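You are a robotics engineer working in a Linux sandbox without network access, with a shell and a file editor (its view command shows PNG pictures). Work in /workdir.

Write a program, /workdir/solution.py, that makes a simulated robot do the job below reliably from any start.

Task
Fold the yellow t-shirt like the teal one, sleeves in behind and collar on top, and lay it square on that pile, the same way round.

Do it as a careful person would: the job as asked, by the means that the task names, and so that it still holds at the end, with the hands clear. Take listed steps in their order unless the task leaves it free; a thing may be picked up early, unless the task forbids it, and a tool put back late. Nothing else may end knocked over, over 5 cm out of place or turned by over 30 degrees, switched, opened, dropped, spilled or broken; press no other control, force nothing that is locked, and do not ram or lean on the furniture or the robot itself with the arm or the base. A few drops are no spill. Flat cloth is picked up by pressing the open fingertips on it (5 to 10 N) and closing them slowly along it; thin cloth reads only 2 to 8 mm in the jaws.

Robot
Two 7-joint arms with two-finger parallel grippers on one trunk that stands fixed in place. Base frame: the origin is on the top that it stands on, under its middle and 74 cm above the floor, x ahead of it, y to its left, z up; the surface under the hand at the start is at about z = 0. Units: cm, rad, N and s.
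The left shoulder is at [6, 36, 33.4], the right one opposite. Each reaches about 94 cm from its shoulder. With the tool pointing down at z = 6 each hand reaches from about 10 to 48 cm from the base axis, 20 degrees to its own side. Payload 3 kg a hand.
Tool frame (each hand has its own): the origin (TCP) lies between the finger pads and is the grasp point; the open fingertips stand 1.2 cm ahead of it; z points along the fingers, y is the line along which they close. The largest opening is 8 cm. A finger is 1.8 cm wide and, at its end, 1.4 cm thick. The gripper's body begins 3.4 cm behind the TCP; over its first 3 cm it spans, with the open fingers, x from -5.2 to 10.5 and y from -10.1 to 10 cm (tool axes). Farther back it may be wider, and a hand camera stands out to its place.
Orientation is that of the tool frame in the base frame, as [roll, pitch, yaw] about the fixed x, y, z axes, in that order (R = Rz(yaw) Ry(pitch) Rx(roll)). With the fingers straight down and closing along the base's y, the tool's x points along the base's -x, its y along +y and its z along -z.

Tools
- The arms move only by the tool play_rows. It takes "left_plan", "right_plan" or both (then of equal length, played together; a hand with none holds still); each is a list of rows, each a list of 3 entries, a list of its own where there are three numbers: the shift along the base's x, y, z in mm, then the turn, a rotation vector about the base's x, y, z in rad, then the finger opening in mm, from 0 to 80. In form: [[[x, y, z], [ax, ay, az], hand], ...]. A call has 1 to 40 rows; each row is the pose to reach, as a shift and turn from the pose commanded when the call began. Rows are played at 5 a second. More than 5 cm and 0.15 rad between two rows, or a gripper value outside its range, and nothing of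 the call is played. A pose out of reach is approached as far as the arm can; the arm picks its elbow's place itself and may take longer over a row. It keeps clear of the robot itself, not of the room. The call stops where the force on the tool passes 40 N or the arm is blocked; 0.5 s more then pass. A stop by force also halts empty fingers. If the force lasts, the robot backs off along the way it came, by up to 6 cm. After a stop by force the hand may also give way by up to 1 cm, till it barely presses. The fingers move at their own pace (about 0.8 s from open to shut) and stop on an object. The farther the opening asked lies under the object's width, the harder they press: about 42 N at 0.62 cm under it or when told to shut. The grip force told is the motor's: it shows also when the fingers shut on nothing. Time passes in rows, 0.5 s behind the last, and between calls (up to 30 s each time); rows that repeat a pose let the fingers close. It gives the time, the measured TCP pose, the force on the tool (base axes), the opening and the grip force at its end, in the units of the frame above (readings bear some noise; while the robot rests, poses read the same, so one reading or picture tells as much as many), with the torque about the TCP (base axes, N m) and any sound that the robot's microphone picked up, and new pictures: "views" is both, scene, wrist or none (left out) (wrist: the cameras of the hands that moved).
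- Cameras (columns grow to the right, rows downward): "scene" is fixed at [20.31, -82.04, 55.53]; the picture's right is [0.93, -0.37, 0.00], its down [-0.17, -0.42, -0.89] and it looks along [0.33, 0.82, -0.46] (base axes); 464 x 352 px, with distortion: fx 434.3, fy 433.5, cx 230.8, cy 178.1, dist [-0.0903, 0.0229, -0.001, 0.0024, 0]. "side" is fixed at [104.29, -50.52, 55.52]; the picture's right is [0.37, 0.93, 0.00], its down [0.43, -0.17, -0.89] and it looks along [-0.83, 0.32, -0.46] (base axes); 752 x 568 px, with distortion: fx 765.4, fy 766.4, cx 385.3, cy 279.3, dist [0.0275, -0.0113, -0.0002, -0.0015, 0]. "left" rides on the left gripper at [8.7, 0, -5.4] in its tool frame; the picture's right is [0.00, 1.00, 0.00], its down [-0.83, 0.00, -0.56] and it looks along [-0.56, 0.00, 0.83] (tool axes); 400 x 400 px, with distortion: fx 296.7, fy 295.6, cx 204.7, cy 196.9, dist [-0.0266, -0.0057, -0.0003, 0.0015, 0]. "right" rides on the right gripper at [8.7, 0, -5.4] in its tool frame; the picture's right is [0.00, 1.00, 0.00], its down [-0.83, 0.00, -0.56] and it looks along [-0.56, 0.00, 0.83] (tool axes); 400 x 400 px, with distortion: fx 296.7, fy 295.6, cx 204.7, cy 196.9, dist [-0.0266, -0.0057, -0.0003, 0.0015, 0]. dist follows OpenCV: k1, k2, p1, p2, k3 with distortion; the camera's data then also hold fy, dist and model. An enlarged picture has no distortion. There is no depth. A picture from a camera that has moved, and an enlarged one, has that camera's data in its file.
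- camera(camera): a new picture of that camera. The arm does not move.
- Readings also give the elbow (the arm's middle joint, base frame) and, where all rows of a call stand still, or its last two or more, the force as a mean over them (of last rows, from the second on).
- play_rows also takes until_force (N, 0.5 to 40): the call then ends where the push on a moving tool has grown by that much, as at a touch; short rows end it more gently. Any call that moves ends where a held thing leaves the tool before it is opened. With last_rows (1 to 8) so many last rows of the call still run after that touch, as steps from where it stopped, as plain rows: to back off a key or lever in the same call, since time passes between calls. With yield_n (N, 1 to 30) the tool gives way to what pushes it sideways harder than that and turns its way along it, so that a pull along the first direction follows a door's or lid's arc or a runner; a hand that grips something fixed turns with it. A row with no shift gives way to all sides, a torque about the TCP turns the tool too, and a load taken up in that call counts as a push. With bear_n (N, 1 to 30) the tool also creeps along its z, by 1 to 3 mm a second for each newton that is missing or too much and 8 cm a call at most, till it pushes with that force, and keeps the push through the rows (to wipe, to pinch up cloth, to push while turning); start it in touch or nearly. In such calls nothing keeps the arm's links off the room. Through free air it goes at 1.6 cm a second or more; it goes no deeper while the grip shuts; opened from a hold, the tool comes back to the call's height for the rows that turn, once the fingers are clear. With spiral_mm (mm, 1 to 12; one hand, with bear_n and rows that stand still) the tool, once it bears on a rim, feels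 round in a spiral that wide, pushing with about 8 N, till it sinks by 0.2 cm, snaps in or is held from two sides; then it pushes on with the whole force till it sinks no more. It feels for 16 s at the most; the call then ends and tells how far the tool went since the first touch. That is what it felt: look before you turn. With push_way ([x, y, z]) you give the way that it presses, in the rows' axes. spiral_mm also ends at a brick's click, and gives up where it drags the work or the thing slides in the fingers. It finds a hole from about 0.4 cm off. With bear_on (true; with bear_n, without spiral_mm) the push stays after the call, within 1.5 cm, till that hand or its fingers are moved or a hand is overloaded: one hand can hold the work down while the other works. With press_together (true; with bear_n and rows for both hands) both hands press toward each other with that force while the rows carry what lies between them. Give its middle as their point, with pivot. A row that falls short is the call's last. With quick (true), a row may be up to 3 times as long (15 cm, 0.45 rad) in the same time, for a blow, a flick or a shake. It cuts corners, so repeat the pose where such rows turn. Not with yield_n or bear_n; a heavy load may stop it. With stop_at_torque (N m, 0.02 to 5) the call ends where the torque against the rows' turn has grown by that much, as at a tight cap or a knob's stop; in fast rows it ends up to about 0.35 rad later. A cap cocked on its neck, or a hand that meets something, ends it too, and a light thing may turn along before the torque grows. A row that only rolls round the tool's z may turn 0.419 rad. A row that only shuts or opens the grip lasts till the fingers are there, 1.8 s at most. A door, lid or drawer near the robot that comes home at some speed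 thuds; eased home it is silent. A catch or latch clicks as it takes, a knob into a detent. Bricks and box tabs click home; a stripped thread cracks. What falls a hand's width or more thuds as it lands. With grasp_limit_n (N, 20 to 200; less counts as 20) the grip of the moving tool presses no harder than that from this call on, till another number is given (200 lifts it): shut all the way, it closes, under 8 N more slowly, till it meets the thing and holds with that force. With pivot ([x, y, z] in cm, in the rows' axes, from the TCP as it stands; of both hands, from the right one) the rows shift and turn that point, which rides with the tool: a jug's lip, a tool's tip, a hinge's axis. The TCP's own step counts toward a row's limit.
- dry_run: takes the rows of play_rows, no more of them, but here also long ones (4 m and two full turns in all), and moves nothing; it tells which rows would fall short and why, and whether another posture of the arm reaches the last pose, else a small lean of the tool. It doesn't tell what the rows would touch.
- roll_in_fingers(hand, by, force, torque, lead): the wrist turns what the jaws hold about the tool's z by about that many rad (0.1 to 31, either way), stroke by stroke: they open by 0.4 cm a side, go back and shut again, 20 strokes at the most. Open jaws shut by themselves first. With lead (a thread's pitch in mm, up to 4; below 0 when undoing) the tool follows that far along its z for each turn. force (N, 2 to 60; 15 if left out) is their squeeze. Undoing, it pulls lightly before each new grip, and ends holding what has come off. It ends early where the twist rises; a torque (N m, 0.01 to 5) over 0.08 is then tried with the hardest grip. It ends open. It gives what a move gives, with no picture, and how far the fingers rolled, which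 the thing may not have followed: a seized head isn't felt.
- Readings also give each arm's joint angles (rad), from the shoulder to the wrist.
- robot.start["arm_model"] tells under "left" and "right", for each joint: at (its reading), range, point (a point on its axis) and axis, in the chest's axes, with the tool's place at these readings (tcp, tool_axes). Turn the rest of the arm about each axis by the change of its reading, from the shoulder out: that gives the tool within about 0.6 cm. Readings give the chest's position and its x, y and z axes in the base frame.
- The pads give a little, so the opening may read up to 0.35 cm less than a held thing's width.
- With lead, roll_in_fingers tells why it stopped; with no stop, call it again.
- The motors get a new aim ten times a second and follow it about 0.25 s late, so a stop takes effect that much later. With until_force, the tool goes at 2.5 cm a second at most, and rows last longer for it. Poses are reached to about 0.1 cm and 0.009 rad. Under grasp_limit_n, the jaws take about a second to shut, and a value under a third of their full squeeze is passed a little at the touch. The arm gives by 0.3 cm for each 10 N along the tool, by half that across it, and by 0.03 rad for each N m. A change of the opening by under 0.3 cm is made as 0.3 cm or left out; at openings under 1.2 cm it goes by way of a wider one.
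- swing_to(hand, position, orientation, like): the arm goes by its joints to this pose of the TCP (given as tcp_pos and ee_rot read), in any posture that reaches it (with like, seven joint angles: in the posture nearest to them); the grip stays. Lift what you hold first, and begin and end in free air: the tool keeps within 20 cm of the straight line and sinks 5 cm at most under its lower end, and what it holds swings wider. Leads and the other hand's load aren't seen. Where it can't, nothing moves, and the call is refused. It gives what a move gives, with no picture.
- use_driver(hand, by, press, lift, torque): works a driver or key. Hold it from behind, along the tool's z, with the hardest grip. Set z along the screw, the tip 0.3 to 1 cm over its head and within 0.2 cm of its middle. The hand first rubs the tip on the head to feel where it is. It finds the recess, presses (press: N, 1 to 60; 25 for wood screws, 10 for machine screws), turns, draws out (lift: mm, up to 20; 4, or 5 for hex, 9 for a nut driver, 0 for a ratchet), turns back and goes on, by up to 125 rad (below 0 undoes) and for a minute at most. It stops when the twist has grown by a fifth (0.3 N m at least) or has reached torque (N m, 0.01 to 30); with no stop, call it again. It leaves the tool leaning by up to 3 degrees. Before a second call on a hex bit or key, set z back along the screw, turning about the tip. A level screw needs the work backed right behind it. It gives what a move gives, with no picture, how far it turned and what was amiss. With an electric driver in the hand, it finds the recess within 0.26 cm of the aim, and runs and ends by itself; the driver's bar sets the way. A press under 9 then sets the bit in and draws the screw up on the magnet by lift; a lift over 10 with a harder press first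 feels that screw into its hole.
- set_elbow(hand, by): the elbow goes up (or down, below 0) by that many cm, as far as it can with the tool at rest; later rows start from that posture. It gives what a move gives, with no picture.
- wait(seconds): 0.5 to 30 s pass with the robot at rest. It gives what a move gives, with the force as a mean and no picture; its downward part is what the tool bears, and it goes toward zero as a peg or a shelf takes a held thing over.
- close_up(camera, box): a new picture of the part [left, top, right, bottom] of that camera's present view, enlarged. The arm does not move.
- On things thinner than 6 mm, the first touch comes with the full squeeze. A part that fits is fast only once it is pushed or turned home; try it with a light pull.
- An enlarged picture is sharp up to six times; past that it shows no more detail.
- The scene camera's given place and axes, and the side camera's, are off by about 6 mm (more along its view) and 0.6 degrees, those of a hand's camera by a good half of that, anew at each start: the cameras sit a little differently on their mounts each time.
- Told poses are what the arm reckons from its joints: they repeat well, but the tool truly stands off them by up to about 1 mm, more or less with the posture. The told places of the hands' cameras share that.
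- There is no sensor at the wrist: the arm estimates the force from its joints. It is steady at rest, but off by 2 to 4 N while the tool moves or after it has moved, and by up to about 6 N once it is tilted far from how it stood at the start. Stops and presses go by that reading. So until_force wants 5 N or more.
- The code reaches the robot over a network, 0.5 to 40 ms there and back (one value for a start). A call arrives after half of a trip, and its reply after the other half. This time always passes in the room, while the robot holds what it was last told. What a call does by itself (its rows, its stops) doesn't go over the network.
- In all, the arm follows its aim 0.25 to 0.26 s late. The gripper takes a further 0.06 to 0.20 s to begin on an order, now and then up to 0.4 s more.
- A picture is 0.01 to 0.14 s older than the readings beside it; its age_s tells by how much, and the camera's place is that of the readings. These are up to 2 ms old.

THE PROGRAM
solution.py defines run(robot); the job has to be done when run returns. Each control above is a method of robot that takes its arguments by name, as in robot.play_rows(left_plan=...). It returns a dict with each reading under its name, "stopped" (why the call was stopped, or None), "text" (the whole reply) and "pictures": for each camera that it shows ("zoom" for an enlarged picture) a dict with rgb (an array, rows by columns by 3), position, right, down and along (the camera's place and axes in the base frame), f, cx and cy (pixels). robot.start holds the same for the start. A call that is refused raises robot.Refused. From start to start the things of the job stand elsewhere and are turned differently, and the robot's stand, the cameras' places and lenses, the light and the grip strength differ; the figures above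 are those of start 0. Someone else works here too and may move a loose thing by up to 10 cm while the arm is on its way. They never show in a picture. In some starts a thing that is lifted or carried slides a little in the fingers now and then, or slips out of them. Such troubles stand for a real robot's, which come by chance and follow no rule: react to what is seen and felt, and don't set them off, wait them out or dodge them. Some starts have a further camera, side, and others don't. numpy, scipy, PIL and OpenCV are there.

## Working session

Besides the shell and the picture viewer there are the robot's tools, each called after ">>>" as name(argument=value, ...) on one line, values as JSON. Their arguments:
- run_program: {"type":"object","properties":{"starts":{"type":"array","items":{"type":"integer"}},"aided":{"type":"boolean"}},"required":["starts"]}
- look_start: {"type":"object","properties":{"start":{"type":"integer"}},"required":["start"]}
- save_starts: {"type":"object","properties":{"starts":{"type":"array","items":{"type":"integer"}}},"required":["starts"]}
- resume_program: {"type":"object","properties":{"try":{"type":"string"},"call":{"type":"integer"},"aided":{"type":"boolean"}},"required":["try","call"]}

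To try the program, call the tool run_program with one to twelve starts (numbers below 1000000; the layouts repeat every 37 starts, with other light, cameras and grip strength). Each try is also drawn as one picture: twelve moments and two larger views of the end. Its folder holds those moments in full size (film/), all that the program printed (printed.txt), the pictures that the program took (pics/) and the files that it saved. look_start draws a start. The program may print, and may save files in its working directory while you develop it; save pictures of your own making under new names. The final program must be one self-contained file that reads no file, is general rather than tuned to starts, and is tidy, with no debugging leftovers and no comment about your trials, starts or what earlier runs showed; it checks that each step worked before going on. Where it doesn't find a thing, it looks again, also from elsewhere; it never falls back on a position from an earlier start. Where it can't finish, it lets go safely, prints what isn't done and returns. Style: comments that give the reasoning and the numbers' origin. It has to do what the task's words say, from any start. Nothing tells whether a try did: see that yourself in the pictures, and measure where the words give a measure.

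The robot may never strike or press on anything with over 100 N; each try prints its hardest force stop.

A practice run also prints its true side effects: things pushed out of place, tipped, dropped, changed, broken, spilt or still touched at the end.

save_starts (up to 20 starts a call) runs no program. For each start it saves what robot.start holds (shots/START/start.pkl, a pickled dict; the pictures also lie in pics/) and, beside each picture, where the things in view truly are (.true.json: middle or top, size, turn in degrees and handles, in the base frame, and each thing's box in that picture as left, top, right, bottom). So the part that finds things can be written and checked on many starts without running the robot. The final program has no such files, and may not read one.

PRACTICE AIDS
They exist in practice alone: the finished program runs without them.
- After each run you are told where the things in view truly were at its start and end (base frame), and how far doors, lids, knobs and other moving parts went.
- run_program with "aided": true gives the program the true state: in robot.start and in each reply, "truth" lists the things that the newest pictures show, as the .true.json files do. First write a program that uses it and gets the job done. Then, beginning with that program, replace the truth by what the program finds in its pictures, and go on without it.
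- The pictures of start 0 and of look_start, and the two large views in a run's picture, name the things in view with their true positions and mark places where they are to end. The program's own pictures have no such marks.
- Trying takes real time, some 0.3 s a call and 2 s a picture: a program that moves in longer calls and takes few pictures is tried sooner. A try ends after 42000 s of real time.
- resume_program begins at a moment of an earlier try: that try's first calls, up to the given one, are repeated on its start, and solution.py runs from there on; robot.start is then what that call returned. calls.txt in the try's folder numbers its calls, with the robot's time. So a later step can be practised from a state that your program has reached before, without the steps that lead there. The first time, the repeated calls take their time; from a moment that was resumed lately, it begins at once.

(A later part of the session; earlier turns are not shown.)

View /workdir/tmp/a.png

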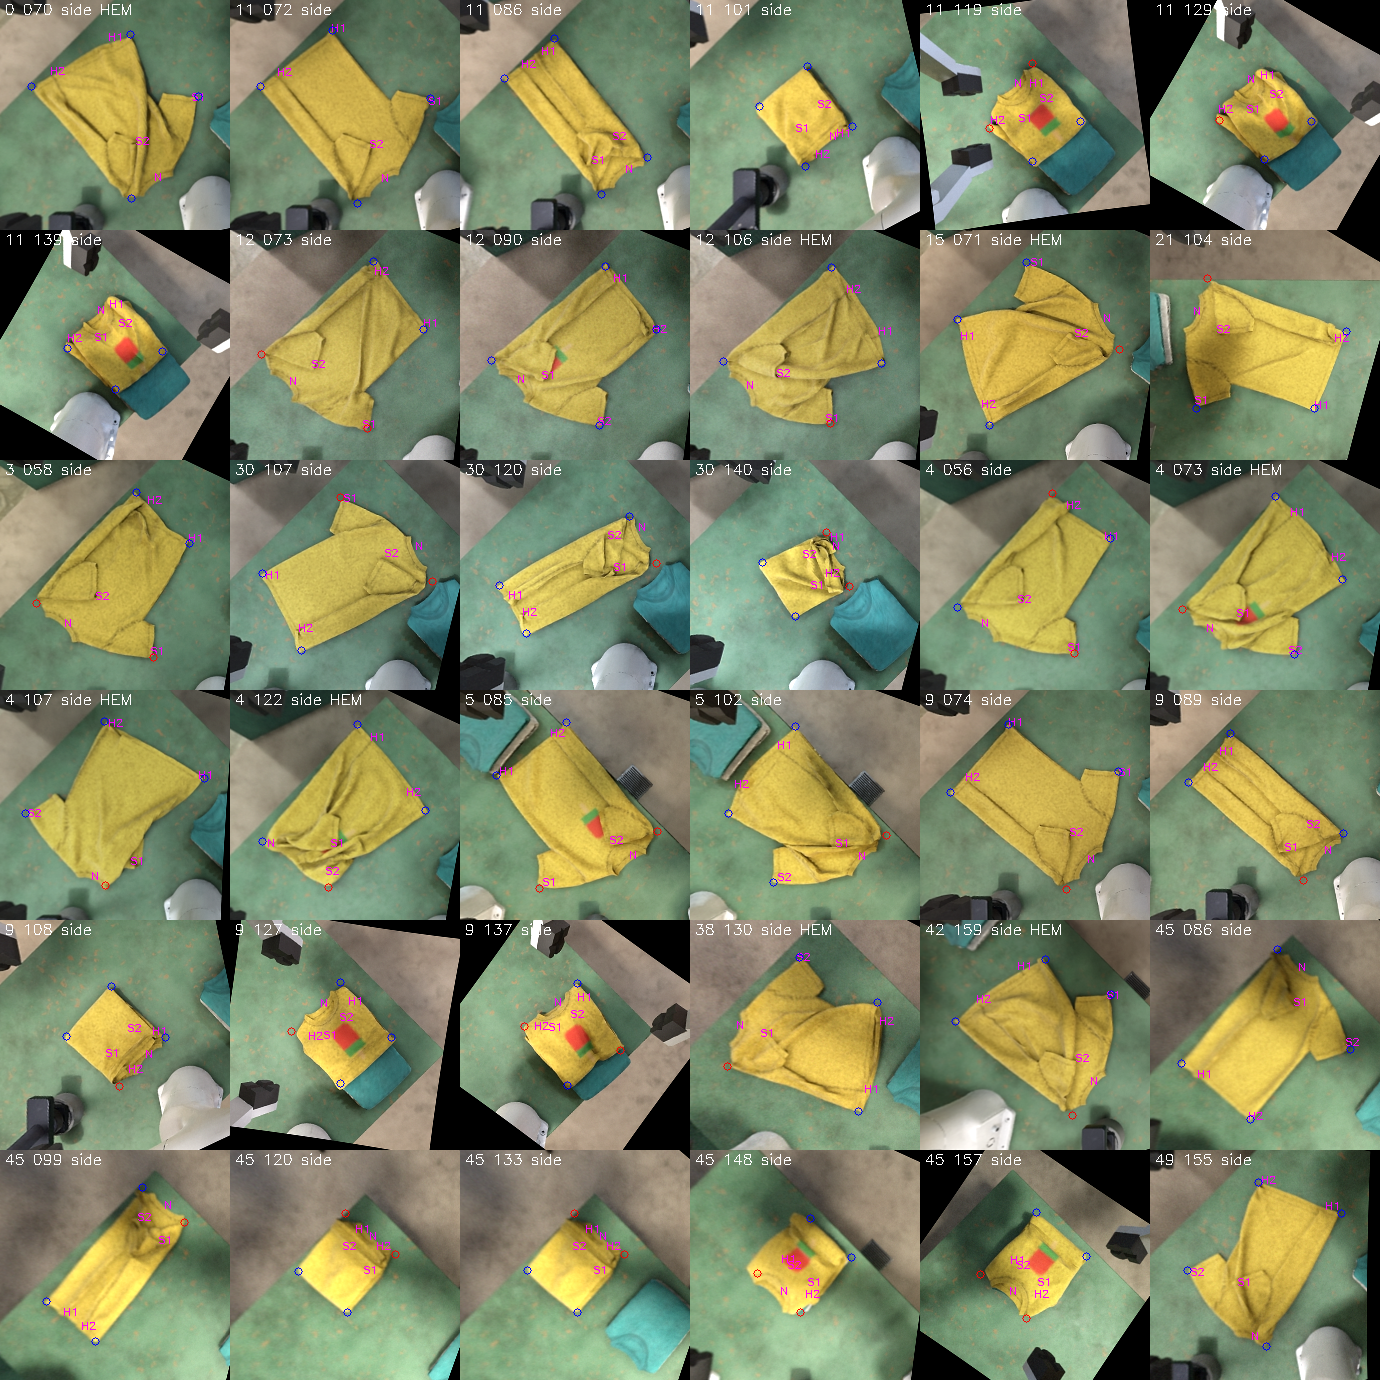

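```bash
cd /workdir; cp -r dev dev_x13; cat dev/air.py tmp/mock.py tmp/t70.py
```

```text
# ---- practice only: a virtual shirt, to test the arms' motions without waking the cloth ----
import sys
def _stack():
    fr=sys._getframe(1); names={}
    while fr: names.setdefault(fr.f_code.co_name,fr.f_locals); fr=fr.f_back
    return names
class Virtual:
    poly=None; red=None; n=0; job=None
def _pic(arms,h):
    p=arms.now(h); M=attitude(p).as_matrix(); room=Virtual.job.room
    c=dict(position=p[:3]+M@[8.7,0,-5.4],right=M@[0,1,0],down=M@[-.829,0,-.56],along=M@[-.56,0,.829],f=296.7,cx=200,cy=200)
    v,u=np.indices((400,400)); d=c['along']+((u-c['cx'])/c['f'])[...,None]*c['right']+((v-c['cy'])/c['f'])[...,None]*c['down']
    im=np.zeros((400,400,3),np.uint8); im[:]=(90,120,95)
    def fill(poly,z,col,where=None):
        Q=(c['position']+d*((z-c['position'][2])/np.minimum(d[...,2:],-1e-3)))[...,:2]
        m=np.zeros((1000,1000),np.uint8); cv2.fillPoly(m,[np.int32(np.round((np.array(poly)+90)*5*8))],1,shift=3)
        q=((Q+90)*5).astype(np.float32); hit=cv2.remap(m,q[...,0],q[...,1],cv2.INTER_NEAREST)>0
        if where: hit&=where(Q)
        im[hit]=col
    fill(room.pile(PILE_OUTLINE),3.8,(40,120,125))
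    for poly,col in ((Virtual.poly,(190,160,50)),(Virtual.red,(200,40,30))):
        if poly is not None:
            fill(poly,0.6,col,lambda Q:room.off_pile(Q)>-0.5); fill(poly,4.7,col,lambda Q:room.off_pile(Q)<1)
    return dict(c,rgb=im)
_picture,_release,_width,_survey=Arms.picture,Worker.release,Arms.width,Job.survey
def picture(self,camera):
    if Virtual.poly is None: return _picture(self,camera)
    LOG.last={}; names=_stack()
    if 'shake_out' in names and 'watch' in names:
        Virtual.poly,Virtual.red=names['shake_out']['frame']([(-5,0),(5,2),(4,30),(-4,30)]),None
    return _pic(self,camera)
def release(self,hands,opening=32):
    _release(self,hands,opening); names=_stack(); H=HALF_OUTLINE; V=Virtual
    if 'recover' in names or V.poly is None: return
    red=[(-3,-12),(3,-12),(3,-18),(-3,-18)]; V.red=None
    if 'shake_out' in names:
        site=names['shake_out']['site']; f=site.frame; V.n+=1; short=site.lay.pinches[0,1]+12.9; V.up=START%2==0
        if START%3==0 and V.n==1: V.poly=f([(-16,-30+short),(16,-30+short),(16,-14),(23,1),(-23,1),(-16,-14)])
        else:
            pts=np.r_[H[6:0:-1],H[:10]*[-1,1]]-[4,-27]; pts=np.c_[pts@[0.785,0.62],short-pts@[-0.62,0.785]]
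            V.poly=f(np.r_[[(24.5,1),(24.5,-3)],pts[1:],[(-24.5,-1),(-24.5,1)]])
            if V.up: V.red=f([(3,-10),(7,-10),(7,-6),(3,-6)])
    elif 'lay_by_end' in names:
        l=names['lay_by_end']; F=l['site'].frame; V.up=V.up!=l['flips']; V.poly=F(mirrored(H))
        if V.up: V.red=F(red)
    elif 'lay_on_side' in names:
        F=self.berth; V.poly=F(np.r_[H*[-1,1],[(9.1,-43),(9.1,-2.2)],H[4::-1]]); V.up=not names['lay_on_side']['last']
        if V.up: V.red=F(red)
    elif 'fold_far_side' in names:
        V.poly=names['fold_far_side']['frame'](mirrored(np.r_[H[:5],[(9.1,-2.2),(9.1,-43)]]))
    elif 'fold_in_half' in names:
        f=names['fold_in_half']['frame']; V.poly=Frame(f([0,-11.3]),f.angle)(PILE_OUTLINE)
    elif 'land' in names: V.poly=self.room.pile(PILE_OUTLINE); V.red=self.room.pile(np.array(red)+[0,12])
def survey(self):
    if Virtual.poly is not None: return Shape(self.look(self.centre),self.centre,0.5)
    shape=_survey(self); Virtual.job=self
    if hasattr(self.arms.robot,'mock'): Virtual.poly=shape.outline; return shape
    c=shape.points.mean(0); h=min(HANDS,key=lambda h:length(c-BASE[h])); room=self.room
    self.swing({OTHER[h]:PARKED[OTHER[h]][0]}); yaw=middle_yaw(h,c)
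    self.arms.swing(h,pose(c,20,yaw)); self.arms.move({h:pose(c,6,yaw,grip=80)},{h:pose(c,2.5,yaw,grip=80),'speed':8},{h:pose(c,2.5,yaw)})
    k=np.argmin(room.edges-c@room.ways.T+100*((room.ways@(c-BASE[h]))<0)+100*(room.ways@(room.pile.origin-c)>15)); out=c+room.ways[k]*(room.edges[k]-c@room.ways[k]+20)
    self.arms.move({h:pose(c,30,yaw)},{h:pose(out,30,yaw)},{h:pose(out,30,yaw,grip=80)}); self.arms.reading=self.arms.robot.wait(seconds=1)
    LOG('DROPPED'); Virtual.poly=shape.outline
    return shape
_push=Worker.push_pile
def push_pile(self,goal,loaded):
    _push(self,goal,loaded)
    if loaded: Virtual.poly=self.room.pile(PILE_OUTLINE); Virtual.red=None
Worker.push_pile=push_pile
Arms.picture,Worker.release,Job.survey=picture,release,survey
Arms.width=lambda self,h:max(_width(self,h),0.3)
Shape.change=lambda *a:0
Log.shot=lambda *a:None
import sys,os,pickle,time,numpy as np,cv2
from scipy.spatial.transform import Rotation as R
sys.path.insert(0,'/workdir')
L=pickle.load(open('/workdir/tmp/layouts.pkl','rb')); L[25].update(ways=L[26]['ways'],edges=L[26]['edges'])
class Refused(Exception): pass
class Mock:
    Refused=Refused; mock=True
    def __init__(s,n,sol):
        s.sol=sol; d=pickle.load(open(f'/workdir/shots/{n%37}/start.pkl','rb')); s.l=L[n%37]; s.t=0
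        s.e=s.l['edges'].copy()
        if n%37==21: s.e[2]=5
        elif s.l['pile'][1]<0: s.e[1]=120-s.e[3]
        else: s.e[2]=120-s.e[0]
        s.p={h:np.array(d[h+'_tcp_pos']) for h in('left','right')}; s.r={h:R.from_euler('xyz',d[h+'_ee_rot']) for h in s.p}; s.w={h:8.0 for h in s.p}
        s.poly=np.array(s.l['heap']['corners'])[:,:2]; s.start=d
    def pic(s,h):
        M=s.r[h].as_matrix(); c=dict(position=s.p[h]+M@[8.7,0,-5.4],right=M@[0,1,0],down=M@[-.829,0,-.56],along=M@[-.56,0,.829],f=296.7,cx=200,cy=200)
        v,u=np.indices((400,400)); d=c['along']+((u-c['cx'])/c['f'])[...,None]*c['right']+((v-c['cy'])/c['f'])[...,None]*c['down']
        P=(c['position']+d*(-c['position'][2]/np.minimum(d[...,2:],-1e-3)))[...,:2]
        im=np.zeros((400,400,3),np.uint8); im[:]=(120,100,80); im[(P@s.l['ways'].T<s.e).all(-1)]=(90,120,95)
        def fill(poly,z,col):
            Q=(c['position']+d*((z-c['position'][2])/np.minimum(d[...,2:],-1e-3)))[...,:2]
            m=np.zeros((1600,1600),np.uint8); cv2.fillPoly(m,[np.int32(np.round((np.array(poly)+80)*10))],1)
            q=((Q+80)*10).astype(np.float32); im[cv2.remap(m,q[...,0],q[...,1],cv2.INTER_NEAREST)>0]=col
        fill(s.sol.Frame(s.l['pile'],s.l['collar'])(s.sol.PILE_OUTLINE),4,(40,120,125)); fill(s.poly,0.3,(190,160,50))
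        return dict(c,rgb=im)
    def reply(s,cams=()):
        o=dict(time_s=s.t,stopped=None,text='',pictures={h:s.pic(h) for h in cams})
        for h in s.p: o.update({h+'_tcp_pos':s.p[h].round(2).tolist(),h+'_ee_rot':s.r[h].as_euler('xyz').tolist(),h+'_width':s.w[h],h+'_force':[0,0,0],h+'_elbow':[0,0,0]})
        return o
    def dry_run(s,**k):
        assert all(len(v)<=40 for v in k.values()); return dict(text='every row is in reach')
    def camera(s,camera): return s.reply([camera])
    def wait(s,seconds): s.t+=seconds; return s.reply()
    def swing_to(s,hand,position,orientation,like): s.p[hand]=np.array(position); s.r[hand]=R.from_euler('xyz',orientation); s.t+=2; return s.reply()
    def play_rows(s,views=None,**k):
        hs=[h for h in s.p if h+'_plan' in k]
        for h in hs:
            rows=k[h+'_plan']; assert 1<=len(rows)<=40
            last=(np.zeros(3),R.identity())
            for a,b,g in rows:
                a=np.array(a)/10; b=R.from_rotvec(b); assert 0<=g<=80
                assert np.linalg.norm(a-last[0])<=5 and (b*last[1].inv()).magnitude()<=0.15,('row',a-last[0],(b*last[1].inv()).magnitude())
                last=(a,b)
            s.p[h]=s.p[h]+a; s.r[h]=b*s.r[h]; s.w[h]=max(g/10,0.4)
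            if 'bear_n' in k: s.p[h][2]-=0.3
        s.t+=len(rows)*0.2+0.5+(2.5 if 'bear_n' in k else 0)
        return s.reply(hs if views in('wrist','both') else ())
def go(n):
    d=f'/workdir/tmp/mock/x_start{n}'; os.makedirs(d,exist_ok=True); os.chdir(d)
    if os.path.exists('log.txt'): os.remove('log.txt')
    sys.modules.pop('solution',None); import solution
    m=Mock(n,solution); t=time.time(); solution.run(m); print(n,'sim',round(m.t),'cpu',round(time.time()-t,1))
if __name__=='__main__':
    for n in sys.argv[1:]: go(int(n))
exec(open('/workdir/tmp/base.py').read())
import time
def show(room,s,home):
    parts=[round(min(e+Plan(room,facing(placed(s.frame,t)),twists=TWISTS[:3]).cost for e,t in st),1) for st in s.lay.later]
    dc=docking_costs(room,s.frame(s.lay.packet))
    return f"{s.total:.1f} @{s.frame([0,-21.5]).round().tolist()} {np.degrees(s.frame.angle):.0f} s{s.frame.sign} d{s.lay.drag} own{s.total-s.cost:.1f} {[float(p) for p in parts]} dock{home.local(room.docks[dc.argmin()][1].origin).round().tolist()} {dc.min():.1f}"
for n in map(int,sys.argv[1:]):
    r0=room_of(n); home=r0.pile
    t=time.time()
    for room in waiting_rooms(r0):
        room.docks=find_docks(room,home)
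        best=sorted([s for h in HANDS for s in find_sites(room,side_lays(h,room),12)[:2]],key=lambda s:s.total)
        print(n,home.local(room.pile.origin).round().tolist(),*[show(room,s,home) for s in best[:1]],sep=' | ',flush=True)
        if best[0].total<1.5: break
    print('   cpu',round(time.time()-t,1))
```

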